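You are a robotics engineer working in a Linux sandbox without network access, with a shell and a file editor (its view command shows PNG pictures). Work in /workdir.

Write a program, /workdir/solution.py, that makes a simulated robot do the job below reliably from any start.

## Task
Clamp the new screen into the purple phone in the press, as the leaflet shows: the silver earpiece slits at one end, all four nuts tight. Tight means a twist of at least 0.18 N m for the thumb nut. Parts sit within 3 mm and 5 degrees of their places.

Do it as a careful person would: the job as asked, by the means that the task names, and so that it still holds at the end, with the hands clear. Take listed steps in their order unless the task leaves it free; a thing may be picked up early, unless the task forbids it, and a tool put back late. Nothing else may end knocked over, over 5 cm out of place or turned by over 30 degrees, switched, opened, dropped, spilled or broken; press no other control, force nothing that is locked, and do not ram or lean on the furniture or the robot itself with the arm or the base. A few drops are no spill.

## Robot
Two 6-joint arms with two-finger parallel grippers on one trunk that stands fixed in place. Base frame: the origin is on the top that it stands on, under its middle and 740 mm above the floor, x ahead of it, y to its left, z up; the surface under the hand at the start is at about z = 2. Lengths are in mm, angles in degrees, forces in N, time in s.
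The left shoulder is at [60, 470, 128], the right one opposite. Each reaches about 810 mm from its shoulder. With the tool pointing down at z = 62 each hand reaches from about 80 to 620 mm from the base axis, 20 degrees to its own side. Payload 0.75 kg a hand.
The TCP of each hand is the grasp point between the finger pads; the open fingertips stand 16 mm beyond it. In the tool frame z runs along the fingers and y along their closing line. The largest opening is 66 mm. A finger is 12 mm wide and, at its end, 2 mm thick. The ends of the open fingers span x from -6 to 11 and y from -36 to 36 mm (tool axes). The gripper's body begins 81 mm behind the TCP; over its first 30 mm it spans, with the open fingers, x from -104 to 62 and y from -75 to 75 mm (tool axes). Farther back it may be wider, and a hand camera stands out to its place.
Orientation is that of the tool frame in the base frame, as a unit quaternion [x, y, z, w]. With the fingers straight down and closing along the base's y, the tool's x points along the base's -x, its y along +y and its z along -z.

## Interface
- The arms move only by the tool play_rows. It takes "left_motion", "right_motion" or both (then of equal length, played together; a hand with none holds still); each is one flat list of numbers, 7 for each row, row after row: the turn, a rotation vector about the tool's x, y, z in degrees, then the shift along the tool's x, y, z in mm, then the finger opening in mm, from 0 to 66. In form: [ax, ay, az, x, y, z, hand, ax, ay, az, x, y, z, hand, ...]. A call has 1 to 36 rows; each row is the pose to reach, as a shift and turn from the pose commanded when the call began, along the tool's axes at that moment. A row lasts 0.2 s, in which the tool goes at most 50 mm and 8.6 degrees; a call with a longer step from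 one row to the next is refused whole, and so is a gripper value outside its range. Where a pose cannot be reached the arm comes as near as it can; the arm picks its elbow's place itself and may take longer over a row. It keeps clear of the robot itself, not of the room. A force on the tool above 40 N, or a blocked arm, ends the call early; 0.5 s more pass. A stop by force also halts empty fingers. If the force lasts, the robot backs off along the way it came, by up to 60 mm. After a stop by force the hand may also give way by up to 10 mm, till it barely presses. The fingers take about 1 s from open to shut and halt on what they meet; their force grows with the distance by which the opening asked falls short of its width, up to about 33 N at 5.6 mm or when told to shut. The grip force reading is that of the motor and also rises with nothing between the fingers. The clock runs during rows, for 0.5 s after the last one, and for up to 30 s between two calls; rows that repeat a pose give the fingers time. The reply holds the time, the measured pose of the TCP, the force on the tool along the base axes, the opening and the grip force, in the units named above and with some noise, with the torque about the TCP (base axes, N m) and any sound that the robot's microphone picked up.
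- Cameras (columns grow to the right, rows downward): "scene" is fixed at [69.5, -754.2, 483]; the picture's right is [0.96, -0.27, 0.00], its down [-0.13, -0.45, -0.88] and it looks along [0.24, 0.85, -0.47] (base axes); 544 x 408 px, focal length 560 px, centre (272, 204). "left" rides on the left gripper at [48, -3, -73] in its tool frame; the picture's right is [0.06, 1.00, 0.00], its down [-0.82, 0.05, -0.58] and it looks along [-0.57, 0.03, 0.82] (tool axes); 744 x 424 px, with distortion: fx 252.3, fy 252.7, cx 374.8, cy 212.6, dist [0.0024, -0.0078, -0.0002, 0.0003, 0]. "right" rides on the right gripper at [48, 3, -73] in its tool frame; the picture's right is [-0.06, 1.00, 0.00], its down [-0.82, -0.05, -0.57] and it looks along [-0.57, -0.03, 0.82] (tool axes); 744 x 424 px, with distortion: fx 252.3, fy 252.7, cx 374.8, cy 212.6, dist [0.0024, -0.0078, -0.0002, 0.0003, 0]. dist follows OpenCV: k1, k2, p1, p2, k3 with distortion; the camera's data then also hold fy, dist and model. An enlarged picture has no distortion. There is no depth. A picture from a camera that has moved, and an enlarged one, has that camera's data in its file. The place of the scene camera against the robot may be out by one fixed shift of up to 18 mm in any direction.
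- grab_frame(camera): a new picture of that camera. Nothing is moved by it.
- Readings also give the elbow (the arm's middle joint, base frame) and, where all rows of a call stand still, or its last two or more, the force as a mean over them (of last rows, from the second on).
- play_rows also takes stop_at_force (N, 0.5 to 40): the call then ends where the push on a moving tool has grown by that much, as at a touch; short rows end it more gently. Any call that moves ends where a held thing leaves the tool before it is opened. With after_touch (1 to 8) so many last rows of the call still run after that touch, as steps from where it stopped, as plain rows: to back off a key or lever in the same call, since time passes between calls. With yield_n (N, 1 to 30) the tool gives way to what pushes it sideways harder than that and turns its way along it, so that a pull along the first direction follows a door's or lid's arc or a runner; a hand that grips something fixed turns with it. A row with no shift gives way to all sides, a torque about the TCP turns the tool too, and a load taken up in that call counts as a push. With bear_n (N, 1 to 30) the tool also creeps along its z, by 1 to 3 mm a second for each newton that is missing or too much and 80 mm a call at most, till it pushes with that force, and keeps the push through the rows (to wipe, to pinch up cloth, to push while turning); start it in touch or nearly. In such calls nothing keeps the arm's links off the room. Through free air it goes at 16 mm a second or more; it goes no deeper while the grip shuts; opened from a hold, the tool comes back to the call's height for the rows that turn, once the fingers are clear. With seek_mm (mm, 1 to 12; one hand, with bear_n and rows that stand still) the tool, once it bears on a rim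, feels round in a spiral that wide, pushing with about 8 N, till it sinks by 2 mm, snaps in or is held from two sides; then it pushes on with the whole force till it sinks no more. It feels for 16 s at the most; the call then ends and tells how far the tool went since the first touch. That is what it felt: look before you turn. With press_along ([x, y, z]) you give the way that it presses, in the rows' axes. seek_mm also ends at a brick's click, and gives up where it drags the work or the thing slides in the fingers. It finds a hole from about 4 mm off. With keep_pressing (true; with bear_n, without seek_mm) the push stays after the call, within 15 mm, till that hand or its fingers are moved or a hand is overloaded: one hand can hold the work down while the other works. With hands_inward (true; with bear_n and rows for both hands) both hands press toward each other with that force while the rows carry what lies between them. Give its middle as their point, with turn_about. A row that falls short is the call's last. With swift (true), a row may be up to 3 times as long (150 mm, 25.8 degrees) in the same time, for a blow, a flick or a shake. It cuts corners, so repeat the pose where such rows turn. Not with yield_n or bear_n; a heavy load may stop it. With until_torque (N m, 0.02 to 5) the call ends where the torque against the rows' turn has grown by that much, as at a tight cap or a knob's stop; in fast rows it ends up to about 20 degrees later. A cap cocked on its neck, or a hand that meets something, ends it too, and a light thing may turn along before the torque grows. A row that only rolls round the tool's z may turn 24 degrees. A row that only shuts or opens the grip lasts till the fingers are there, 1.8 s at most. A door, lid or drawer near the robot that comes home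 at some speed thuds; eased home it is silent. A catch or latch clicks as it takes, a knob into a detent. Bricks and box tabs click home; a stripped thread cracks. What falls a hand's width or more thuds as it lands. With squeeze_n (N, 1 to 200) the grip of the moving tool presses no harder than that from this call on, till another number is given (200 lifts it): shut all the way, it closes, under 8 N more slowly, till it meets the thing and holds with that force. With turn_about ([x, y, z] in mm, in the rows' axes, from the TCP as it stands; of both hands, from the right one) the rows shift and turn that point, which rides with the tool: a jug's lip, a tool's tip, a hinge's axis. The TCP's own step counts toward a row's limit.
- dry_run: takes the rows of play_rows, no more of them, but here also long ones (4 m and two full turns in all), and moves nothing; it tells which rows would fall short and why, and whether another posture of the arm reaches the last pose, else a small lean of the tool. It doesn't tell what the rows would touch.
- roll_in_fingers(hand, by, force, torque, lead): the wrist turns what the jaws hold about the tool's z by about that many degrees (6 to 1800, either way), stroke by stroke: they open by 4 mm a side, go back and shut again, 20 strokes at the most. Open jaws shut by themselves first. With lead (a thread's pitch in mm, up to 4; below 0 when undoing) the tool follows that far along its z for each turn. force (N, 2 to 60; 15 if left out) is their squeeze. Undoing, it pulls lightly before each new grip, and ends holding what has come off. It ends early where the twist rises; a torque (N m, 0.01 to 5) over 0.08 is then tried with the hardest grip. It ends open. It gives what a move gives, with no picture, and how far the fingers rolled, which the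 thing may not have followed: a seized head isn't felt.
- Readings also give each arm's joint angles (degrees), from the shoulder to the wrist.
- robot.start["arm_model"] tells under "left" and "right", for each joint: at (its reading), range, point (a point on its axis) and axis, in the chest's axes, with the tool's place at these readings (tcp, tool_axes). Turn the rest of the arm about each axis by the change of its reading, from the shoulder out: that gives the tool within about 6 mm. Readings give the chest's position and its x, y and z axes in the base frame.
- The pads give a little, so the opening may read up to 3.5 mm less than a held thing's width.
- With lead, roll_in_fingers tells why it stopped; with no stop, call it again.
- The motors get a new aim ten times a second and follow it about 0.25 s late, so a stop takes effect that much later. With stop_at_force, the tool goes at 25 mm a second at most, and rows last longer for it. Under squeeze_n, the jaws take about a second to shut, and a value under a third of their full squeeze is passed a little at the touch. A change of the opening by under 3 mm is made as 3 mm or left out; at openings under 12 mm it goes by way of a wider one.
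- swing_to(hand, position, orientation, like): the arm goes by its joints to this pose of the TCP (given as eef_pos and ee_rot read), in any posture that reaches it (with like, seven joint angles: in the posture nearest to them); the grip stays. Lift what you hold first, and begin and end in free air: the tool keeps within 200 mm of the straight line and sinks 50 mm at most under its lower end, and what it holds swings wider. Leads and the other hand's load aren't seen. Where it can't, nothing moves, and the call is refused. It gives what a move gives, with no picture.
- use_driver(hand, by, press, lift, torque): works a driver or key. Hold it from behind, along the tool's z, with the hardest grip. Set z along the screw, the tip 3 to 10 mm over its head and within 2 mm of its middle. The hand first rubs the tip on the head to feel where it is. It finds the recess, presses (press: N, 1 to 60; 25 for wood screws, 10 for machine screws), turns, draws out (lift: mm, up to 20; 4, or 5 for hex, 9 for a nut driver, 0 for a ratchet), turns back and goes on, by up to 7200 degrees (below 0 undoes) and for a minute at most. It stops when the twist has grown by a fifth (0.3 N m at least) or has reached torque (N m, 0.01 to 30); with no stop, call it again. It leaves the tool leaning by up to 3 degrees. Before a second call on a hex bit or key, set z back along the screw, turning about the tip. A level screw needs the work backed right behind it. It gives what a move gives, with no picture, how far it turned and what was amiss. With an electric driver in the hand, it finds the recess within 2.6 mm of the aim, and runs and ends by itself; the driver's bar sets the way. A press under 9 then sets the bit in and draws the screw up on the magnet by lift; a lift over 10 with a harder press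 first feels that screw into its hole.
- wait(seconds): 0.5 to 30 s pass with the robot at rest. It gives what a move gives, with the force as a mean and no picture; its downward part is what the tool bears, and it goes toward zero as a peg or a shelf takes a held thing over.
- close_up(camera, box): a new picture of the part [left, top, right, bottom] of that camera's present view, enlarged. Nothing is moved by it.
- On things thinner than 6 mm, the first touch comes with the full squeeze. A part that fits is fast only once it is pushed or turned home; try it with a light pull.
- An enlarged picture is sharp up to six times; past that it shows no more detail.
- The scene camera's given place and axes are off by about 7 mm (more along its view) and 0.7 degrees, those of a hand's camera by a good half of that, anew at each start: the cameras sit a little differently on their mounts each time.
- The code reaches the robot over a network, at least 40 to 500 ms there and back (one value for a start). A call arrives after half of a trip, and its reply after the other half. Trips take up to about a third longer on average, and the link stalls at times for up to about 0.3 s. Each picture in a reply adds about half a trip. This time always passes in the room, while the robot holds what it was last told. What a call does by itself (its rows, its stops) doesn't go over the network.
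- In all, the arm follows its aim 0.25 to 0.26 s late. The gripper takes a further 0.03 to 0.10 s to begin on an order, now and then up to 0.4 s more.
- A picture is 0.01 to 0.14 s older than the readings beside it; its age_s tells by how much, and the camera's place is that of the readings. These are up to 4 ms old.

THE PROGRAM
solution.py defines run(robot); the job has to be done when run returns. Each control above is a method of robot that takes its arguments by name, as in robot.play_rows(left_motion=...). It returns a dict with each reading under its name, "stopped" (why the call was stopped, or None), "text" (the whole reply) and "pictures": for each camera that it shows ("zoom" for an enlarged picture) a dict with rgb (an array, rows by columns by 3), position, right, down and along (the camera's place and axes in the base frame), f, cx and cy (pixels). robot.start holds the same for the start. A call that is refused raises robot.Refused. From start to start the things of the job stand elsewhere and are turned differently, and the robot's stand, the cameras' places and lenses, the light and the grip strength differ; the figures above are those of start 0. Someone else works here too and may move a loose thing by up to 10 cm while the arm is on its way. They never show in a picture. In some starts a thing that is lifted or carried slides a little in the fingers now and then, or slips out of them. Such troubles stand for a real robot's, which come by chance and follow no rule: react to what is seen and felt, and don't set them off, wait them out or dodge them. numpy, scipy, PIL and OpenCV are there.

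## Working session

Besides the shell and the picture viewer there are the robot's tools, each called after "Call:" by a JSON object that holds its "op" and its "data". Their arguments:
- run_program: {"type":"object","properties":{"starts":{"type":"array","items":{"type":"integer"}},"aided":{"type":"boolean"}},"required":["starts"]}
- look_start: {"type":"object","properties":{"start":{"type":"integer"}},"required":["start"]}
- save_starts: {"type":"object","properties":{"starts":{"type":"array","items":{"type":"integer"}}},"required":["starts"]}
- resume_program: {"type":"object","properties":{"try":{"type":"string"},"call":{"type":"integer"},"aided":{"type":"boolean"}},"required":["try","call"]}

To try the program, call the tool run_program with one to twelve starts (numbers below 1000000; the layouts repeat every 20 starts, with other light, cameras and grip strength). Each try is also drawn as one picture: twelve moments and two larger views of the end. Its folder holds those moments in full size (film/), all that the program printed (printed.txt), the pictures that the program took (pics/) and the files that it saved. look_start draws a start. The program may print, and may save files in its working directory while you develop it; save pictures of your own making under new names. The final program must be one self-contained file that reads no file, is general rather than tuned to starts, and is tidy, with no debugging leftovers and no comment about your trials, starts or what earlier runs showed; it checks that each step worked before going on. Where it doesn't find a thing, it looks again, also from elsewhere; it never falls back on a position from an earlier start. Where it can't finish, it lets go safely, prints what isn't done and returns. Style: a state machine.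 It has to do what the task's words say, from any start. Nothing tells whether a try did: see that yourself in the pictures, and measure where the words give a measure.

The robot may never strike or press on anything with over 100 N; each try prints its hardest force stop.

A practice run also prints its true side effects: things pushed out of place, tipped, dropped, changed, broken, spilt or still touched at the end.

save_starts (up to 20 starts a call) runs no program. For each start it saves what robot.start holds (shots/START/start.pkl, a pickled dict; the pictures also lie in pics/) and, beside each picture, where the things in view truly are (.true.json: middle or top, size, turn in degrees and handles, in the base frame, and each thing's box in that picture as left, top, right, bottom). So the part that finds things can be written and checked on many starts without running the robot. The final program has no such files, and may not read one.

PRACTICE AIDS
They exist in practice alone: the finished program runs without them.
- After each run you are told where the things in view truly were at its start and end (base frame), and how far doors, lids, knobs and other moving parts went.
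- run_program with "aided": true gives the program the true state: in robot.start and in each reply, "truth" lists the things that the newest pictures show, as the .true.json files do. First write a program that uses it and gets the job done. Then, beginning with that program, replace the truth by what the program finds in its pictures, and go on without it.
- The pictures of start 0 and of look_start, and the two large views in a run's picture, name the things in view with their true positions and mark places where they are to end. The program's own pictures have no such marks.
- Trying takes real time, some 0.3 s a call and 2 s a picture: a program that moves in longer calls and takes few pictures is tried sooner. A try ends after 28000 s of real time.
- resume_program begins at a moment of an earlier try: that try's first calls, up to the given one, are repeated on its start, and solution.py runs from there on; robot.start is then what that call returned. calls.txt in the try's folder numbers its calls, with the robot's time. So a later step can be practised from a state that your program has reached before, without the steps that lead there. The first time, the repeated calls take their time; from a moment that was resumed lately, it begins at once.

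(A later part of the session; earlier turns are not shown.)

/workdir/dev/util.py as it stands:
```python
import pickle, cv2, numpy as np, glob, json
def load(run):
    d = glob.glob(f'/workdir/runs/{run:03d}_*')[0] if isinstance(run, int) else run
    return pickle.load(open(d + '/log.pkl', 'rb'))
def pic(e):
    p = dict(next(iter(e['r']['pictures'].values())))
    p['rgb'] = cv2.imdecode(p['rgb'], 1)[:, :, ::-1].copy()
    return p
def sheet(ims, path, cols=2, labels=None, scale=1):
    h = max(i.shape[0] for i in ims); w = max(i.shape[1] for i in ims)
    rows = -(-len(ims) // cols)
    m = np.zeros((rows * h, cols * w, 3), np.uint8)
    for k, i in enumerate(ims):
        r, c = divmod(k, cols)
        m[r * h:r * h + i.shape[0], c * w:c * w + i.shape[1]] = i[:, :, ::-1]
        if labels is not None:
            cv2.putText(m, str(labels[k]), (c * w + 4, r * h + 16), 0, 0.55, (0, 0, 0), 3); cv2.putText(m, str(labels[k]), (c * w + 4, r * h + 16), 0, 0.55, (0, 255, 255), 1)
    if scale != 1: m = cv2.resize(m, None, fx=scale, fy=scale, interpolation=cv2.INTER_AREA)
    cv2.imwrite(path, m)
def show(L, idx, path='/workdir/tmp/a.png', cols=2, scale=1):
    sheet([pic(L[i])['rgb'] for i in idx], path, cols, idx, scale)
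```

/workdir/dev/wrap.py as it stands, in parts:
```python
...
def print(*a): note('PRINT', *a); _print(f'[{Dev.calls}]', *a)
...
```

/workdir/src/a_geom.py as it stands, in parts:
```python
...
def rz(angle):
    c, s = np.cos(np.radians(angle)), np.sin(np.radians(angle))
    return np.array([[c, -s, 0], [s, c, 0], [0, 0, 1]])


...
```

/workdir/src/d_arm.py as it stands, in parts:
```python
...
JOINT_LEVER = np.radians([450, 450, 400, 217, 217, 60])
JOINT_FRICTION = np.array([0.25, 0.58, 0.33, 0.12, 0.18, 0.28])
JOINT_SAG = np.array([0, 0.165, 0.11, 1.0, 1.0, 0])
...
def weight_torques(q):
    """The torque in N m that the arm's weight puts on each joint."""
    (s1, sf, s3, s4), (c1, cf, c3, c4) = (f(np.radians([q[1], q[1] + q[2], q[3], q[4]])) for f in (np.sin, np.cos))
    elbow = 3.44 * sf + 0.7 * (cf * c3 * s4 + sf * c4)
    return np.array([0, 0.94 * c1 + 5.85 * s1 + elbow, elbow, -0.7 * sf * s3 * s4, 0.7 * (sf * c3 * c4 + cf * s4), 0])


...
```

View /workdir/tmp/a.png

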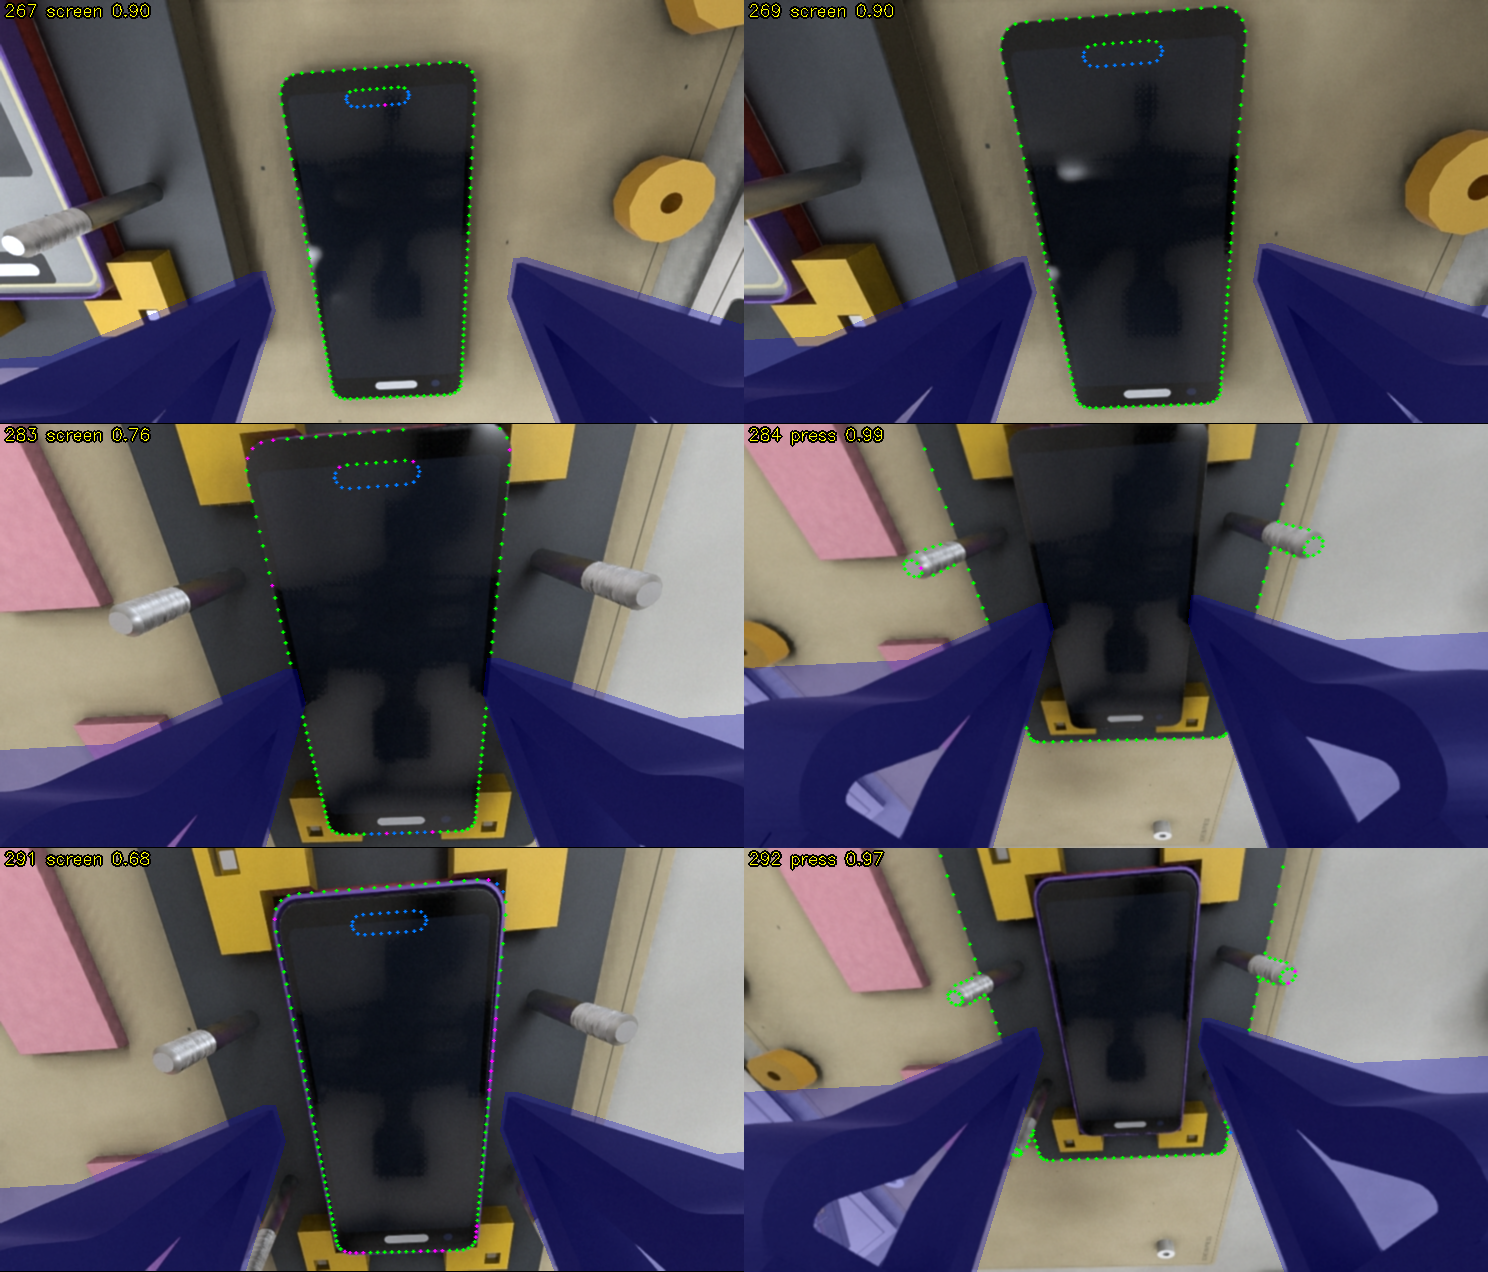

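```bash
cd /workdir/runs && for s in 3 4 13; do echo "== $s"; awk '/STATE approach screen/{f=1} /STATE approach top|STATE survey/{f=0} f' 018_start$s/notes.txt | grep -v "STATE [gbaicr][rlneh]" | head -n 36 | cut -c1-165; done
```

```text
== 3
[214 399] STATE approach screen left place 0 cost 2.3 lean 0 hand yaw -90
[215 404]   move l 15 to [370.6  44.5  45. ] dq [  7.3  25.2 -41.3   0.4  15.2   6.9] miss [-0.39 -0.22 -0.03 -1.25 -2.89  3.64] F [-0.2, -1.3, 0.1] w 66.0
[216 404]   locate screen q0.99 n121 [371.03  49.29   7.31] gap [ 0.18  0.05  0.14 -0.83  1.88  3.93] tilt 0.2
[217 406]   move l 2 to [371.7  49.   21.8] dq [ 0.3  1.1  3.2  0.  -3.8  0.1] miss [-0.17 -0.19  0.23  0.63 -0.3   2.45] F [0.3, -1.0, -0.2] w 66.0
[218 406]   locate screen q0.98 n122 [370.7   49.56   7.65] gap [ 0.02  0.06 -0.01 -0.33  0.27  0.35] tilt 0.2
[219 409]   hover 1 miss [-0.2   0.03 -0.2   0.09 -0.02  0.78] trim [-0.03  0.17 -0.08 -0.01 -0.2  -0.16] F [0.2, 0.2, 2.6]
[220 410]   sink z 9.2 miss [-0.3  -0.17 -0.23  1.14 -0.46  0.99] F [1.1, -0.5, 2.9] w 66.0
[221 412]   fingers (0,) {'squeeze_n': 12} w 56.0 grip 9.8
[222 413] ODD play_rows {'stopped': 'stopped in row 1 (left hand): the held thing left the tool; the commanded pose is now the measured one', 'stopped in row 1 (left
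[222 413] PRINT Setback in grasp: the left arm was stopped: stopped in row 1 (left hand): the held thing left the tool; the commanded pose is now the measured one
[224 415]   fingers (69.0,) {} w 66.0 grip 0.1
[225 417]   move l 3 to [371.4  49.5  24.8] dq [ 0.  -1.  -1.3  0.   2.4 -0. ] miss [ 0.1   0.2   0.02 -0.83  1.3  -3.3 ] F [3.0, -5.0, -0.9] w 66.0
[225 417] STATE approach screen left place 0 cost 2.3 lean 0 hand yaw -90
[226 420]   move l 9 to [372.1  48.8  50. ] dq [-0.1 -1.1 -2.1  0.2  3.5 -0.5] miss [-0.17 -0.18  0.02  1.36 -0.8   4.31] F [-1.5, 1.3, 0.0] w 66.0
[227 420]   locate screen q0.45 n62 [383.84  49.61   9.93] gap [ 2.28  5.02  6.71 13.14  0.05  2.28] tilt 5.4
[228 425]   move l 12 to [347.5  82.9 228.1] dq [  0.2  -9.3 -18.8  -0.3  28.4 -36.2] miss [ 0.41  0.34  0.03  0.61  1.12 -1.92] F [-5.2, 6.0, -4.6] w 18.5
[230 425]   locate screen q0.73 n129 [391.63  48.98   5.92] gap [ -7.99   8.87 -89.65   0.31  -6.61   2.92] tilt 10.8
[230 425] PRINT Not done: no way to bring the screen to its place.
[230 425] STATE finish
[231 430]   move l 12 to [363.2 470.9 236.7] dq [ 53.4 -39.4  51.7   0.2 -12.5   0.1] miss [ 0.09  0.03  0.43  3.23  0.92 -1.32] F [3.4, 0.4, 1.7] w 15.5
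== 4
[233 396] STATE approach screen right place 0 cost 2.2 lean 0 hand yaw 90
[234 401]   move l 17 to [360.7 468.4 238.2] dq [ 70.8 -28.2  -2.7  -0.4  30.6 -19.3] miss [-0.14 -0.03 -0.37  0.74 -1.59  0.19] F [0.6, -0.1, -0.5] w 66.0
[235 407]   move r 16 to [317.5   9.6  48.7] dq [ 62.   54.8 -40.6  -0.1 -14.  -27.3] miss [-0.22 -0.14  0.06 -1.59 -0.73  5.96] F [-1.7, -1.9, -0.1] w 66.0
[236 407]   locate screen q1.00 n144 [317.23   8.28   7.06] gap [-0.53 -0.09 -0.05 -1.9  -2.    2.29] tilt 0.4
[237 409]   move r 2 to [317.    7.6  25. ] dq [-0.1  1.   3.9  0.2 -5.1  0. ] miss [ 0.05 -0.27  0.08 -0.23 -0.7   5.94] F [3.3, 5.6, 0.8] w 66.0
[238 409]   locate screen q1.00 n144 [317.29   8.68   7.26] gap [ 0.03 -0.03 -0.04  0.06  0.39  0.2 ] tilt 0.4
[241 414]   hover 3 miss [-0.03  0.   -0.2   0.66 -0.92 -0.39] trim [ 0.35  0.59  0.15  0.24 -0.77 -0.15] F [2.5, 3.2, 1.8]
[242 416]   sink z 8.8 miss [ 0.14 -0.09 -0.2   1.07 -0.26  2.4 ] F [0.7, 1.2, 3.0] w 66.0
[243 417]   fingers (0,) {'squeeze_n': 12} w 41.8 grip 0.1
[243 417] PRINT Setback in grasp: the fingers did not close on the screen
[244 419]   fingers (69.0,) {} w 66.0 grip 0.1
[245 420]   move r 3 to [314.9   1.2  26.8] dq [-0.  -0.9 -1.4  0.   2.4 -0. ] miss [-0.44  0.23 -0.03 -1.05 -2.36 -0.57] F [2.2, 2.6, -0.9] w 66.0
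[245 420] STATE approach screen right place 0 cost 2.2 lean 0 hand yaw 90
[246 423]   move r 9 to [318.    7.3  53.4] dq [ 0.1 -0.4 -2.9  0.   1.7 -0.1] miss [ 0.31 -0.2  -0.07  0.68 -1.36  8.15] F [3.0, 3.7, 1.9] w 66.0
[247 423]   locate screen q1.00 n144 [329.69   8.43   7.3 ] gap [ 0.04  0.14  0.28 12.4  -0.25  0.04] tilt 0.4
[248 425]   move r 3 to [330.5   6.1  24. ] dq [-1.   3.6 -0.1  0.  -3.2 -1.4] miss [ 0.04 -0.05 -0.11  0.77 -2.3   4.7 ] F [0.0, -0.6, -0.4] w 66.0
[249 425]   locate screen q1.00 n144 [329.7    8.73   7.37] gap [ 0.07 -0.17 -0.11  0.02  0.3   0.08] tilt 0.5
[250 428]   hover 1 miss [ 0.22 -0.15  0.01  0.41  0.57  2.41] trim [ 0.4   0.9   0.08  0.26 -0.93 -0.13] F [2.0, 0.5, 1.5]
[251 429]   sink z 8.9 miss [ 0.13 -0.1   0.02 -0.02 -0.05  0.5 ] F [0.8, 0.9, 2.1] w 66.0
[252 430]   fingers (0,) {'squeeze_n': 12} w 55.8 grip 12.4
[253 432]   move r 4 to [327.6   5.2  26.7] dq [-0.  -1.1 -1.9  0.   3.  -0. ] miss [-0.53  0.29 -0.03 -1.26 -2.29 -2.27] F [2.2, 4.8, -2.0] w 55.8
[254 436]   move r 12 to [195.   78.2  40.3] dq [ 15.4   5.2 -13.6   0.    7.7  15.2] miss [-1.05  0.14  0.25 -2.69 -2.97 -6.23] F [-0.4, 0.7, -2.7] w 55.8
[256 436]   locate screen q0.86 n108 [195.23  78.97  38.73] gap [ 0.56 -0.29 -0.3   0.23  0.83 -0.04] tilt 0.5
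[256 436]   press q0.98 n82 [ 0.2  -0.28  0.18 -1.68 -0.96 -0.62] sd [0.07 0.11 0.08 0.07 0.08 0.1 ]
[258 440]   hover 2 miss [-0.15 -0.2  -0.08  0.43  0.14 -3.93] trim [ 0.44  0.3   0.12  0.13 -0.85  0.06] F [2.2, 9.8, 3.5]
[260 440]   locate screen q0.84 n103 [196.23  80.25  29.44] gap [-0.12  0.31  0.03 -0.17 -0.02  0.49] tilt 0.2
[260 440]   press q0.98 n80 [ 0.12 -0.2   0.07 -1.39 -0.86 -0.53] sd [0.06 0.11 0.08 0.06 0.07 0.08]
[263 446]   hover 3 miss [ 0.09 -0.14 -0.33 -0.18  0.3  -0.71] trim [ 0.36  0.09  0.08  0.18 -0.7  -0.1 ] F [1.6, 7.9, 0.9]
[264 448]   sink z 27.8 miss [ 0.28 -0.18 -0.2  -0.38  0.36  2.68] F [3.0, 11.2, 5.9] w 55.8
[265 449]   fingers (65,) {} w 64.9 grip 0.0
[266 451]   move r 3 to [196.6  79.5  49.3] dq [-0.  -0.4 -2.6  0.   3.  -0.1] miss [-0.22 -0.05 -0.07  0.34  0.11  0.52] F [3.1, 12.8, 0.3] w 64.9
[268 451]   locate screen q0.74 n107 [196.09  80.62  30.38] gap [-1.39  0.44  0.54 -0.2   0.46  0.62] tilt 1.2
[268 451]   press q0.92 n92 [ 0.09 -0.18  0.1  -1.45 -0.78 -0.26] sd [0.08 0.11 0.08 0.07 0.09 0.11]
[268 451] PRINT screen is in [-1.27  0.27  0.3  -0.12  0.28  1.84]
== 13
[206 343] STATE approach screen left place 0 cost 2.3 lean 0 hand yaw -89
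[207 348]   move l 16 to [315.7 -41.5  46.3] dq [  9.7  27.3 -48.8  -0.1  21.5   9.7] miss [-0.07 -0.17  0.04  0.71  0.09  2.22] F [-4.2, 8.1, -2.0] w 66.0
[208 348]   locate screen q0.92 n110 [312.64 -39.44   7.83] gap [ 0.23 -0.02 -0.11 -2.39  2.12  1.73] tilt 0.1
[209 350]   move l 2 to [313.6 -39.7  15.2] dq [-0.1 -0.4  5.8 -0.1 -5.3  0.1] miss [ 0.07  0.23  0.33  1.01 -0.26 -4.6 ] F [6.0, -12.5, -0.3] w 66.0
[210 350]   locate screen q0.91 n109 [312.73 -39.49   8.29] gap [-0.01  0.19  0.11  0.1  -0.05  0.46] tilt 0.1
[211 352]   hover 1 miss [ 0.11 -0.08 -0.11  0.43  0.31 -0.63] trim [ 0.01 -0.23  0.13 -0.1  -0.19  0.09] F [1.8, -3.9, 1.7]
[212 353]   sink z 9.8 miss [ 0.2  -0.04 -0.09  0.3   0.95 -1.31] F [-0.6, -0.7, 2.2] w 66.0
[213 354]   fingers (0,) {'squeeze_n': 12} w 55.9 grip 9.0
[214 356]   move l 4 to [312.7 -38.3  29.6] dq [ 0.  -0.7 -2.5  0.   3.2 -0. ] miss [ 0.27  0.14 -0.01 -0.27  0.33 -2.96] F [1.6, -3.0, -0.5] w 55.9
[215 361]   move l 18 to [191.8  33.3  48.1] dq [ -9.5 -26.6  44.1  -0.2 -18.1  -9.6] miss [-0.01  0.06 -0.23 -0.51  0.75  1.64] F [-1.3, 3.4, -1.6] w 55.9
[217 361]   locate screen q0.79 n87 [191.85  31.59  48.3 ] gap [-0.26 -0.04  0.05  0.07 -1.67  1.66] tilt 0.3
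[217 361]   press q0.96 n67 [-0.04 -0.02 -0.09 -0.03  0.54  0.02] sd [0.1  0.12 0.07 0.07 0.09 0.1 ]
[218 363]   hover 1 miss [-0.28  0.2  -0.17 -0.04 -0.24  1.08] trim [-0.08 -0.1   0.06  0.15 -0.14 -0.28] F [-0.7, -0.3, 2.5]
[220 363]   locate screen q0.77 n85 [192.29  32.9   34.84] gap [ 0.16  0.07 -0.08  0.08  0.08  0.23] tilt 0.3
[220 363]   press q0.96 n80 [ 0.02  0.1   0.01 -0.52  0.18  0.  ] sd [0.06 0.11 0.07 0.06 0.07 0.07]
[221 365]   hover 1 miss [-0.31 -0.09 -0.04 -0.2   0.15  0.73] trim [-0.07  0.15 -0.23  0.16  0.16 -0.3 ] F [-1.1, -1.3, 1.2]
[222 367]   sink z 26.9 miss [-0.31 -0.09 -0.02  0.17 -0.35  3.83] F [-1.0, 1.4, 9.8] w 55.9
[223 368]   sink z 26.4 miss [-0.38 -0.21 -0.06  0.31 -0.68  4.33] F [-1.5, 1.1, 9.6] w 55.9
[223 368] PRINT Setback in insert: the screen does not go in
[224 369]   move l 3 to [192.   33.2  45.3] dq [ 0.  -1.2 -1.3  0.   2.6 -0. ] miss [ 0.09  0.04 -0.02  0.05 -0.4  -1.62] F [1.2, -4.4, -0.7] w 55.9
[226 369]   locate screen q0.79 n86 [192.07  31.68  45.56] gap [-0.18 -0.06  0.07 -0.06  0.07 -0.17] tilt 0.5
[226 369]   press q0.97 n69 [ 0.05  0.04 -0.01 -0.21  0.44  0.08] sd [0.09 0.11 0.07 0.07 0.09 0.09]
[227 372]   hover 1 miss [ 0.25  0.14  0.36 -0.06 -0.11  0.31] trim [-0.09 -0.03  0.07  0.22 -0.19 -0.05] F [-0.4, -0.9, 2.8]
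[229 372]   locate screen q0.79 n87 [191.99  32.77  33.77] gap [-0.11 -0.02  0.03 -0.05 -0.07 -0.11] tilt 0.3
[229 372]   press q0.95 n79 [ 0.02  0.06 -0.05  0.    0.46  0.32] sd [0.06 0.11 0.07 0.06 0.07 0.07]
[231 376]   hover 2 miss [-0.32 -0.04  0.12 -0.04 -0.14 -0.53] trim [-0.   -0.05  0.06 -0.03 -0.02 -0.01] F [0.1, -1.1, 2.3]
[232 377]   sink z 27.5 miss [-0.39 -0.16  0.09  0.07 -0.07  3.18] F [0.3, -2.3, 9.3] w 55.9
[233 378]   sink z 27.0 miss [-0.48 -0.19  0.09  0.27 -0.4   3.56] F [-1.2, -1.5, 9.0] w 55.9
[233 378] PRINT Setback in insert: the screen does not go in
[234 380]   move l 3 to [192.7  33.9  45.8] dq [ 0.  -1.2 -1.3  0.   2.6 -0. ] miss [ 0.03 -0.07 -0.06  0.19 -0.23 -1.02] F [0.5, -3.5, -1.8] w 55.9
[236 380]   locate screen q0.78 n85 [192.78  32.43  45.93] gap [ 0.06  0.01 -0.03  0.03  0.08  0.06] tilt 0.4
[236 380]   press q0.96 n68 [-0.01  0.04 -0.08 -0.27  0.5  -0.06] sd [0.09 0.12 0.07 0.07 0.09 0.1 ]
[237 382] ODD play_rows {'stopped': 'stopped in row 5 (left hand): the held thing left the tool; the commanded pose is now the measured one', 'stopped in row 5 (left
[237 382] PRINT Setback in align: the left arm was stopped: stopped in row 5 (left hand): the held thing left the tool; the commanded pose is now the measured one
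[239 384]   fingers (69.0,) {} w 66.0 grip 0.0
[240 386]   move l 3 to [192.4  34.9  52.2] dq [ 0.  -1.2 -1.4  0.   2.6 -0. ] miss [-0.1  -0.02 -0.03  0.25 -0.56 -1.05] F [2.1, -6.2, 0.1] w 66.0
```

```bash
cd /workdir/dev && cat > t_fric2.py <<'EOF'
from lib import *
def data(run,name):
    D=pickle.load(open(run+'/dev.pkl','rb')); bias=np.zeros(6); out=[]
    for c,n,kw,r in D['log']:
        f=r.get('follow')
        if f and f['arm']==name:
            path=f['path']; q0=f['q0']; moving=np.abs(path-q0).max(0)*JOINT_LEVER>0.2
            d=np.diff(np.where(moving,path,q0),axis=0,prepend=[q0]); way=np.sign(d[-1]); tau=weight_torques(path[-1])
            aim=path[-1]+bias-JOINT_SAG*tau+way*JOINT_FRICTION
            tot=np.abs(d[-3:].sum(0))
            out.append((0,f['q']-aim,way*(tot>1.0),tau,f['q']-path[-1],r[name+'_grasp_force']>3)); bias=f['bias']
        h=r.get('hover')
        if h and h['arm']==name: out.append((1,h['q']-h['aim'],h['ways'],weight_torques(h['q']),0*bias,r[name+'_grasp_force']>3))
    return out
if __name__=='__main__':
  for run in sorted(glob.glob('/workdir/runs/018_*')):
    for name in ('left','right'):
        o=data(run,name); line=''
        for j in range(6):
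            rows=[(e[1][j],e[2][j],e[3][j]) for e in o if e[0]==0 and e[2][j]!=0]
            if len(rows)<6: line+=' |'+' '*22; continue
            y,w,t=np.array(rows).T; A=np.c_[-w,t if j in(1,2,4) else np.ones_like(t)]
            x=np.linalg.lstsq(A,y,rcond=None)[0]; line+=f' | f{x[0]:.2f} s{x[1]:5.2f} r{np.std(y-A@x):.2f} {len(y):2d}'
        print(run[-7:],name[0],line)
EOF
python3 t_fric2.py
```

```text
_start0 l  |                       | f0.73 s 0.16 r0.19 44 | f0.37 s 0.13 r0.56 49 |                       | f0.17 s 1.01 r0.34 51 | f0.42 s 0.17 r0.24  9
_start0 r  |                       | f0.64 s 0.16 r0.19 23 | f0.44 s 0.17 r0.19 29 |                       | f0.21 s-0.91 r0.19 32 | f0.22 s-0.07 r0.10  8
start13 l  |                       | f0.64 s 0.17 r0.19 48 | f0.39 s 0.15 r0.18 51 |                       | f0.23 s 1.42 r0.17 52 |                      
start13 r  |                       |                       |                       |                       |                       |                      
start16 l  |                       | f0.70 s 0.18 r0.23 44 | f0.51 s 0.16 r0.29 54 |                       | f0.23 s 0.38 r0.21 57 | f0.28 s 0.03 r0.16 11
start16 r  |                       | f0.77 s 0.18 r0.29 14 | f0.44 s 0.16 r0.37 21 |                       | f0.23 s-1.94 r0.22 21 |                      
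_start3 l  |                       | f0.64 s 0.16 r0.14 34 | f0.47 s 0.18 r0.20 35 |                       | f0.27 s 0.69 r0.23 35 |                      
_start3 r  |                       |                       |                       |                       |                       |                      
_start4 l  |                       | f0.56 s 0.14 r0.23 49 | f0.50 s 0.20 r0.24 50 |                       | f0.24 s 0.66 r0.19 53 | f0.42 s 0.03 r0.20 12
_start4 r  |                       | f0.75 s 0.11 r0.40 18 | f0.37 s-0.06 r0.49 24 |                       | f0.51 s16.83 r0.74 25 | f0.24 s-0.10 r0.24  7
_start9 l  |                       | f0.69 s 0.18 r0.18 46 | f0.47 s 0.16 r0.17 55 |                       | f0.22 s 1.04 r0.22 57 | f0.17 s-0.11 r0.15  9
_start9 r  |                       | f0.68 s 0.18 r0.25 16 | f0.38 s 0.15 r0.22 24 |                       | f0.25 s-4.69 r0.25 24 |                      
```

```bash
cd /workdir/dev && python3 - <<'EOF'
from t_fric2 import *
run=glob.glob('/workdir/runs/018_start4')[0]
D=pickle.load(open(run+'/dev.pkl','rb'))
for c,n,kw,r in D['log']:
    f=r.get('follow')
    if f and f['arm']=='right': print(c,'F',len(f['path']),f['path'][-1].round(0),'miss',f['q']-f['path'][-1],'bias',f['bias'], r['text'][:0])
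    h=r.get('hover')
    if h and h['arm']=='right': print(c,'H',h['q']-h['aim'])
    if c>300: break
EOF
```

```text
4 F 11 [  0. -11.  97.   0.  94.   0.] miss [-0.13  0.19 -0.19  0.    0.   -0.23] bias [ 0.02 -0.03  0.03 -0.   -0.    0.03] 
27 F 16 [75.  7. 73.  0. 91. -0.] miss [-0.   -0.53  0.93 -0.1  -0.17  0.31] bias [ 0.02  0.03 -0.03 -0.    0.03 -0.01] 
30 F 12 [ 75. -16. 125.   2.  46.  -1.] miss [-0.02  0.38 -0.36 -0.13  0.16 -0.04] bias [ 0.02 -0.03  0.02  0.02  0.   -0.01] 
32 F 26 [ 98.  24.  70. -19.  82.  79.] miss [-0.29  0.26 -1.17 -0.02  1.08 -0.55] bias [ 0.07 -0.07  0.08  0.02 -0.06  0.05] 
34 F 17 [ 85.  43.  36.  -4. 100.  76.] miss [-0.15 -0.23 -0.99  0.09  1.4   0.06] bias [ 0.09 -0.03  0.14  0.01 -0.12  0.04] 
36 F 28 [75. 25. 71.  2. 76. -2.] miss [-0.22 -0.33 -0.61 -0.19  1.07  0.28] bias [ 0.12  0.02  0.2   0.04 -0.18  0.  ] 
38 F 17 [ 54.  24.  70.  21.  81. -80.] miss [-0.05 -0.3  -0.28 -0.49  0.75  0.94] bias [ 0.13  0.06  0.24  0.1  -0.24 -0.06] 
40 F 11 [ 67.  45.  23.   5. 110. -77.] miss [-0.14  4.06 -9.5   0.23  5.57  0.81] bias [ 0.15  0.    0.3   0.06 -0.3  -0.12] 
43 F 16 [ -1. -12.  98.   2.  94.  -1.] miss [-0.1   0.12 -1.36 -0.06  1.25 -0.34] bias [ 0.16 -0.01  0.36  0.07 -0.36 -0.07] 
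70 F 15 [ 56.  38.  28.   2. 113.  -2.] miss [-0.15  0.53 -1.8   0.01  1.19 -0.05] bias [ 0.19 -0.07  0.42  0.07 -0.42 -0.07] 
76 F 12 [47.  6. 79.  2. 95. -1.] miss [ 0.13  0.48 -0.97 -0.15  0.77 -0.02] bias [ 0.17 -0.13  0.48  0.07 -0.48 -0.06] 
79 F 7 [ 69. -12.  99.   2.  92.  -1.] miss [-0.29  0.49 -1.01 -0.04  0.87  0.16] bias [ 0.21 -0.19  0.54  0.08 -0.54 -0.06] 
82 F 15 [ -1. -12.  98.   2.  94.  -1.] miss [-0.42 -0.4  -0.78  0.04  0.69 -0.76] bias [ 0.27 -0.13  0.6   0.07 -0.6  -0.  ] 
235 F 16 [ 61.  43.  56.   2.  80. -29.] miss [ 0.2  -0.48 -0.27 -0.23  0.88  0.17] bias [ 0.24 -0.07  0.64  0.11 -0.66 -0.03] 
237 F 2 [ 61.  43.  60.   2.  76. -29.] miss [ 0.07 -0.67  0.07 -0.22  0.42  0.03] bias [ 0.23 -0.01  0.63  0.14 -0.72 -0.03] 
241 H [-0.67  0.12  0.02 -0.39  0.89 -0.06]
245 F 3 [ 61.  43.  60.   2.  78. -29.] miss [-0.02 -0.14  0.37 -0.01  0.27  0.01] bias [ 0.23  0.01  0.58  0.14 -0.76 -0.03] 
246 F 9 [ 61.  42.  57.   2.  80. -29.] miss [-0.12 -0.91  0.09 -0.03  0.45 -0.05] bias [ 0.25  0.07  0.56  0.14 -0.82 -0.02] 
248 F 3 [ 60.  45.  57.   2.  77. -31.] miss [-0.18 -0.72  0.43 -0.03  0.23 -0.06] bias [ 0.28  0.13  0.5   0.14 -0.85 -0.01] 
250 H [-0.65 -0.17 -0.06 -0.41  1.12 -0.15]
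253 F 4 [ 60.  44.  56.   2.  79. -31.] miss [ 0.    0.02  0.4  -0.01  0.18  0.03] bias [ 0.28  0.12  0.44  0.14 -0.88 -0.01] 
254 F 12 [ 75.  49.  43.   2.  87. -15.] miss [ 0.23  0.27  0.69 -0.11  0.1  -0.02] bias [ 0.24  0.08  0.38  0.14 -0.89 -0.01] 
258 H [-0.66  0.71  0.01 -0.41  0.81 -0.25]
263 H [-0.56  0.71  0.11 -0.39  0.7   0.09]
266 F 3 [ 75.  49.  44.   1.  87. -15.] miss [ 0.01  0.33 -0.72 -0.1   0.59  0.07] bias [ 0.24  0.03  0.44  0.14 -0.95 -0.01] 
269 F 21 [39. 19. 96. -8. 61. 67.] miss [ 0.24 -0.48 -0.35 -0.02  0.5  -0.08] bias [ 0.2   0.09  0.5   0.14 -1.01  0.  ] 
271 F 3 [39. 22. 98. -8. 56. 68.] miss [ 0.03 -0.77  0.2  -0.13  0.25  0.01] bias [ 0.2   0.15  0.47  0.16 -1.05 -0.  ] 
274 H [-0.74 -0.36 -0.3   0.1   1.49 -0.49]
277 F 4 [39. 22. 97. -8. 58. 68.] miss [-0.02 -0.43  0.51  0.19 -0.01 -0.09] bias [ 0.2   0.21  0.41  0.13 -1.05  0.01] 
278 F 22 [ 74.  39.  62.   4.  69. -17.] miss [ 0.   -0.28 -0.08  0.05  0.02  0.06] bias [ 0.2   0.25  0.42  0.13 -1.05  0.  ] 
283 H [-0.13  0.16 -0.12 -0.25  1.18  0.17]
286 H [-0.64  0.23 -0.59 -0.25  1.71 -0.23]
289 F 3 [ 74.  39.  61.   4.  71. -16.] miss [-0.02 -0.14  0.94 -0.05 -0.69 -0.14] bias [ 0.2   0.28  0.36  0.13 -0.99  0.  ] 
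292 F 18 [ 66.  -8. 128.   2.  56.  -9.] miss [ 0.02 -0.55 -0.4  -0.12  0.99  0.11] bias [ 0.2   0.34  0.42  0.14 -1.05 -0.01] 
294 F 3 [ 66.  -5. 130.   2.  51.  -9.] miss [-0.02 -0.6  -0.13 -0.21  0.87  0.58] bias [ 0.2   0.4   0.44  0.17 -1.11 -0.01] 
298 H [-0.74 -1.1  -0.42 -0.35  1.95 -0.09]
301 F 4 [ 66.  -5. 131.   2.  50.  -9.] miss [ 0.   -0.24 -0.06 -0.01  0.7   0.12] bias [ 0.2   0.43  0.45  0.17 -1.17 -0.01] 
```

```bash
cd /workdir/dev && python3 - <<'EOF'
from t_fric2 import *
import re,collections
run=glob.glob('/workdir/runs/018_start4')[0]
D=pickle.load(open(run+'/dev.pkl','rb'))
for c,n,kw,r in D['log']:
    if c in (30,32,40): print(c,r['text'][:260].replace('\n',' / '),'...',r['text'][-200:].replace('\n',' / '),'\n')
for run in sorted(glob.glob('/workdir/runs/018_*')):
    print(run[-7:],[l[:230] for l in open(run+'/notes.txt') if 'ODD' in l or 'REFUSED' in l][:4])
EOF
```

```text
30 t: 73.9 / left_eef_pos: [357.7, 453.9, 254.4] / left_ee_rot: [0.044, 0.998, -0.038, -0.008] / left_force: [2.6, 0.2, 1.4] / left_mean force: [3.29, 0.04, 1.47] / left_wrist_torque: [-0.05, 0.04, -0.09] / left_grip_width: 66.0 / left_grasp_force: 0.0 / left_joint angles: [0.2, ...  / right_elbow: [53.8, -492.0, 433.1] / right joints allow a turn about the tool's z of: [170.0, -170.0] / chest position: [-0.0, -0.1, 127.8] / chest axes: [[1.0, 0.0, 0.0], [0.0, 1.0, 0.0], [0.0, 0.0, 1.0]] 

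32 t: 80.4 / left_eef_pos: [357.1, 454.1, 254.6] / left_ee_rot: [0.044, 0.998, -0.038, -0.008] / left_force: [2.0, -0.7, 1.2] / left_wrist_torque: [-0.02, 0.05, -0.06] / left_grip_width: 66.0 / left_grasp_force: 0.2 / left_joint angles: [0.2, -10.9, 0.0, 97.1, 4.4, 94.9, -4.6] ... dy; short by 13.0 mm and 0.0 degrees) / right joints allow a turn about the tool's z of: [60.0, -50.0] / chest position: [-0.0, -0.1, 127.8] / chest axes: [[1.0, 0.0, 0.0], [0.0, 1.0, 0.0], [0.0, 0.0, 1.0]] 

40 t: 101.9 / left_eef_pos: [356.8, 454.5, 254.9] / left_ee_rot: [0.043, 0.998, -0.038, -0.007] / left_force: [1.8, 0.1, 0.8] / left_mean force: [1.49, -0.07, 0.14] / left_wrist_torque: [-0.04, 0.04, -0.03] / left_grip_width: 66.0 / left_grasp_force: 0.0 / left_joint angles: [0. ...  / right_elbow: [163.1, -226.9, 283.1] / right joints allow a turn about the tool's z of: [250.0, -90.0] / chest position: [-0.0, -0.1, 127.8] / chest axes: [[1.0, 0.0, 0.0], [0.0, 1.0, 0.0], [0.0, 0.0, 1.0]] 

_start0 []
start13 ["[237 382] ODD play_rows {'stopped': 'stopped in row 5 (left hand): the held thing left the tool; the commanded pose is now the measured one', 'stopped in row 5 (left hand)': 'the held thing left the tool; the commanded pose is now"]
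start16 []
_start3 ["[222 413] ODD play_rows {'stopped': 'stopped in row 1 (left hand): the held thing left the tool; the commanded pose is now the measured one', 'stopped in row 1 (left hand)': 'the held thing left the tool; the commanded pose is now"]
_start4 ['[32 80] ODD play_rows {\'right hand out of reach, approached as far as the arm can\': "row 26 (row 26: the arm would meet the robot\'s body; short by 13.0 mm and 0.0 degrees)"}\n']
_start9 []
```

```bash
cd /workdir/dev && cat > t_sink.py <<'EOF'
from lib import *
import re
def nums(s): return np.array([float(x) for x in re.findall(r'-?\d+\.?\d*(?:e-?\d+)?',s)])
H=[];S=[];N=[]
for run in sorted(glob.glob(f'/workdir/runs/{sys.argv[1]}_*')):
    D=pickle.load(open(run+'/dev.pkl','rb')); hv={c:r['hover'] for c,n,kw,r in D['log'] if 'hover' in r}; state=None
    for l in open(run+'/notes.txt'):
        c=int(l[1:].split()[0])
        if 'STATE' in l: state=l.split('STATE')[1].split()[0]; first=True
        if '  hover' in l:
            h=hv[c]; m=nums(l.split('miss')[1].split(']')[0]); R_=rz(h['q'][0]).T; way=h['ways'][0]
            m=np.r_[m[:3],R_@m[3:]*(1,way,1)]; skip=run.endswith('018_start4') and h['arm']=='right'
            if not skip: N.append((state,int(l.split('hover')[1].split()[0])))
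        if '  sink' in l and first and not skip:
            first=False; s=nums(l.split('miss')[1].split(']')[0]); s=np.r_[s[:3],R_@s[3:]*(1,way,1)]
            H.append(m);S.append((state=='grasp',*s))
H=np.array(H);S=np.array(S);g=S[:,0]>0;S=S[:,1:]
for nm,k in (('grasp',g),('insert',~g)):
    print(nm,k.sum(),'hover mean',H[k].mean(0),'sd',H[k].std(0)); print('   sink mean',S[k].mean(0),'sd',S[k].std(0))
    for j in (3,4,5): print('   j',j,'slope,offset',np.polyfit(H[k,j],S[k,j],1),'resid',np.std(S[k,j]-np.polyval(np.polyfit(H[k,j],S[k,j],1),H[k,j])).round(2))
for st in ('approach','align'): print(st,np.bincount([n for s,n in N if s==st]))
EOF
python3 t_sink.py 018; cd ../runs; for s in 0 9 16; do echo == $s; grep -B14 -m1 "does not go in" 018_start$s/notes.txt | grep -v "STATE" | cut -c1-170; grep "STATE approach corner" 018_start$s/notes.txt; done
```

```text
grasp 68 hover mean [ 0.02  0.03 -0.02 -0.01  0.01 -0.09] sd [0.18 0.18 0.16 0.43 0.44 0.83]
   sink mean [ 0.01  0.02 -0.04  0.1   0.17  0.14] sd [0.17 0.18 0.19 0.56 0.42 0.71]
   j 3 slope,offset [0.07 0.1 ] resid 0.56
   j 4 slope,offset [0.84 0.16] resid 0.2
   j 5 slope,offset [0.11 0.15] resid 0.71
insert 73 hover mean [-0.02 -0.01  0.02  0.01 -0.    0.06] sd [0.17 0.12 0.14 0.4  0.29 0.7 ]
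   sink mean [-0.06 -0.06  0.03  0.08  0.16  2.54] sd [0.26 0.16 0.16 0.62 0.31 2.81]
   j 3 slope,offset [-0.09  0.08] resid 0.62
   j 4 slope,offset [0.7  0.17] resid 0.24
   j 5 slope,offset [-0.44  2.56] resid 2.79
approach [ 0 44 15  6  3]
align [ 0 56 37 25 17  5 10]
== 0
[161 257]   fingers (0,) {'squeeze_n': 20} w 26.4 grip 18.4
[162 258]   move l 4 to [479.9 292.7  23.1] dq [ 0.  -2.3 -1.2  1.   3.4 -1.1] miss [ 0.1   0.5   0.31 -0.64  0.71 -3.14] F [2.5, -1.1, -1.4] w 26.4
[164 271]   move l 32 to [128.4 -39.4  28.6] dq [-59.7  39.8 -73.2   3.2  70.4 135.9] miss [-0.14  0.03  0.13  2.33  0.23  0.23] F [1.3, -9.0, 1.2] w 26.4
[166 271]   locate corner stop q1.00 n65 [134.04 -35.62  24.22] gap [-1.25 -4.04 -0.13  0.06  0.57  1.  ] tilt 4.2
[166 271]   press q0.72 n36 [-0.05 -0.03 -0.03  2.43  0.9  -2.72] sd [0.31 0.4  0.29 0.5  0.51 0.55]
[168 275]   hover 2 miss [ 0.48  0.13  0.03 -0.33  0.91 -0.85] trim [ 0.11 -0.15  0.19 -0.06 -0.23 -0.01] F [0.5, -4.9, 1.6]
[170 275]   locate corner stop q1.00 n65 [133.8  -34.51   7.92] gap [-0.01 -0.63  0.09  0.09 -0.   -0.03] tilt 0.7
[170 275]   press q0.60 n21 [ 0.03 -0.01 -0.01  2.71  0.05 -2.76] sd [0.35 0.4  0.26 0.33 2.   0.42]
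[174 282]   hover 4 miss [-0.02 -0.22  0.02  0.4  -0.22  0.56] trim [ 0.04 -0.27  0.07  0.04 -0.22  0.07] F [0.1, -5.9, 0.1]
[175 284]   sink z 0.5 miss [-0.22 -0.21  0.29 -0.04  0.49  4.41] F [3.1, -12.3, 8.6] w 26.4
[176 284]   sink z -3.0 miss [-0.44 -0.22  0.24 -0.13  0.56  7.86] F [1.2, -4.2, 10.5] w 26.4
[176 284] PRINT Setback in insert: the corner stop does not go in
[78 127] STATE approach corner stop left place 0 cost 0.7 lean 0 hand yaw -89
[103 162] STATE approach corner stop left place 1 cost 1.4 lean 0 hand yaw -89
[124 196] STATE approach corner stop left place 2 cost 4.0 lean 0 hand yaw -89
[152 238] STATE approach corner stop left place None cost 25.8 lean 20 hand yaw -60
[192 302] STATE approach corner stop right place 3 cost 11.7 lean 10 hand yaw -89
== 9
[132 262]   fingers (0,) {'squeeze_n': 20} w 26.2 grip 19.0
[133 264]   move l 4 to [263.8 270.8  23.6] dq [ 0.  -2.8 -1.5 -0.   4.3  0. ] miss [ 0.14  0.01 -0.05 -0.18  0.85 -0.5 ] F [-0.2, 0.1, -1.3] w 26.2
[134 270]   move l 23 to [280.5 -43.9  47.7] dq [-22.1  48.5 -82.1  -0.3  33.5 -43.2] miss [-0.48 -0.27 -0.16  0.04 -0.7   3.66] F [2.0, -5.7, 2.3] w 26.2
[136 270]   locate corner stop q0.97 n74 [286.94 -44.43  45.64] gap [-0.06 -0.25 -0.17 -0.11 -0.43  0.94] tilt 0.7
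[136 270]   press q0.93 n143 [ 0.11 -0.13 -0.01  0.58  0.24  0.61] sd [0.1  0.12 0.08 0.09 0.09 0.13]
[138 275]   hover 2 miss [-0.1  -0.15  0.07  0.14 -0.29  0.23] trim [ 0.1   0.13 -0.02 -0.13 -0.01  0.07] F [-0.3, -1.8, 2.3]
[140 275]   locate corner stop q0.93 n71 [287.67 -43.31  30.3 ] gap [ 0.25  0.09 -0.02 -0.03  0.01 -0.02] tilt 0.3
[140 275]   press q0.96 n144 [ 0.1  -0.11  0.01  0.3  -0.15  1.  ] sd [0.08 0.1  0.08 0.08 0.09 0.1 ]
[144 284]   hover 4 miss [0.11 0.02 0.04 0.04 0.37 0.25] trim [ 0.06  0.05 -0.21 -0.06  0.26  0.09] F [0.3, -2.2, 2.9]
[145 286]   sink z 19.5 miss [-0.16 -0.1   0.04  0.6  -0.22  8.54] F [1.1, -4.2, 11.9] w 26.2
[146 287]   sink z 16.0 miss [-0.35 -0.18  0.04  0.53 -0.18 11.84] F [-0.4, -2.2, 15.0] w 26.2
[146 287] PRINT Setback in insert: the corner stop does not go in
[81 170] STATE approach corner stop left place 0 cost 1.0 lean 0 hand yaw -90
[105 208] STATE approach corner stop left place 1 cost 1.1 lean 0 hand yaw -90
[125 245] STATE approach corner stop left place 3 cost 3.5 lean 0 hand yaw 90
[203 371] STATE approach corner stop left place 2 cost 3.8 lean 0 hand yaw -90
== 16
[132 243]   fingers (0,) {'squeeze_n': 20} w 26.0 grip 17.6
[133 245]   move l 4 to [453.7 329.   23.3] dq [-0.  -1.9 -1.3 -0.1  3.2  0.2] miss [ 0.19  0.24  0.34 -1.13  0.79 -1.89] F [2.4, -0.5, -2.4] w 26.0
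[135 255]   move l 42 to [333.8 -43.   44.2] dq [ -40.8   27.2  -52.    -3.4   17.6 -199.1] miss [-0.22  0.15 -0.23  0.89 -1.96 -0.23] F [4.7, -6.7, 0.9] w 26.0
[137 255]   locate corner stop q0.92 n72 [340.07 -42.72  40.77] gap [-0.12 -0.22  0.1  -0.18  0.36  0.02] tilt 0.3
[137 255]   press q0.84 n135 [-0.04 -0.08 -0.04  0.46  0.01 -0.37] sd [0.1  0.12 0.08 0.08 0.09 0.14]
[138 258]   hover 1 miss [-0.13  0.09 -0.15 -0.33 -0.15 -0.68] trim [-0.09 -0.06 -0.12  0.2   0.27 -0.36] F [2.6, -5.2, 1.6]
[140 258]   locate corner stop q0.88 n67 [339.44 -41.25  28.52] gap [ 0.1   0.04 -0.01 -0.01  0.02 -0.02] tilt 0.1
[140 258]   press q0.86 n132 [-0.03 -0.08  0.03  0.48  0.03  0.27] sd [0.09 0.11 0.07 0.07 0.08 0.11]
[146 270]   hover 6 miss [-0.18 -0.02  0.05 -1.   -0.83 -0.47] trim [-0.02  0.07 -0.16  0.14  0.12 -0.17] F [2.3, -4.0, 2.0]
[147 272]   sink z 20.3 miss [-0.88 -0.41 -0.02  0.31 -2.49  9.71] F [3.1, -5.8, 12.5] w 26.0
[148 274]   sink z 16.8 miss [-1.23 -0.6  -0.02  0.32 -3.01 12.55] F [2.9, -6.6, 13.8] w 26.0
[148 274] PRINT Setback in insert: the corner stop does not go in
[78 151] STATE approach corner stop left place 0 cost 0.9 lean 0 hand yaw -90
[101 189] STATE approach corner stop left place 1 cost 1.0 lean 0 hand yaw -90
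[125 230] STATE approach corner stop left place 3 cost 3.1 lean 4 hand yaw 90
[192 336] STATE approach corner stop left place 2 cost 8.7 lean 0 hand yaw -90
```

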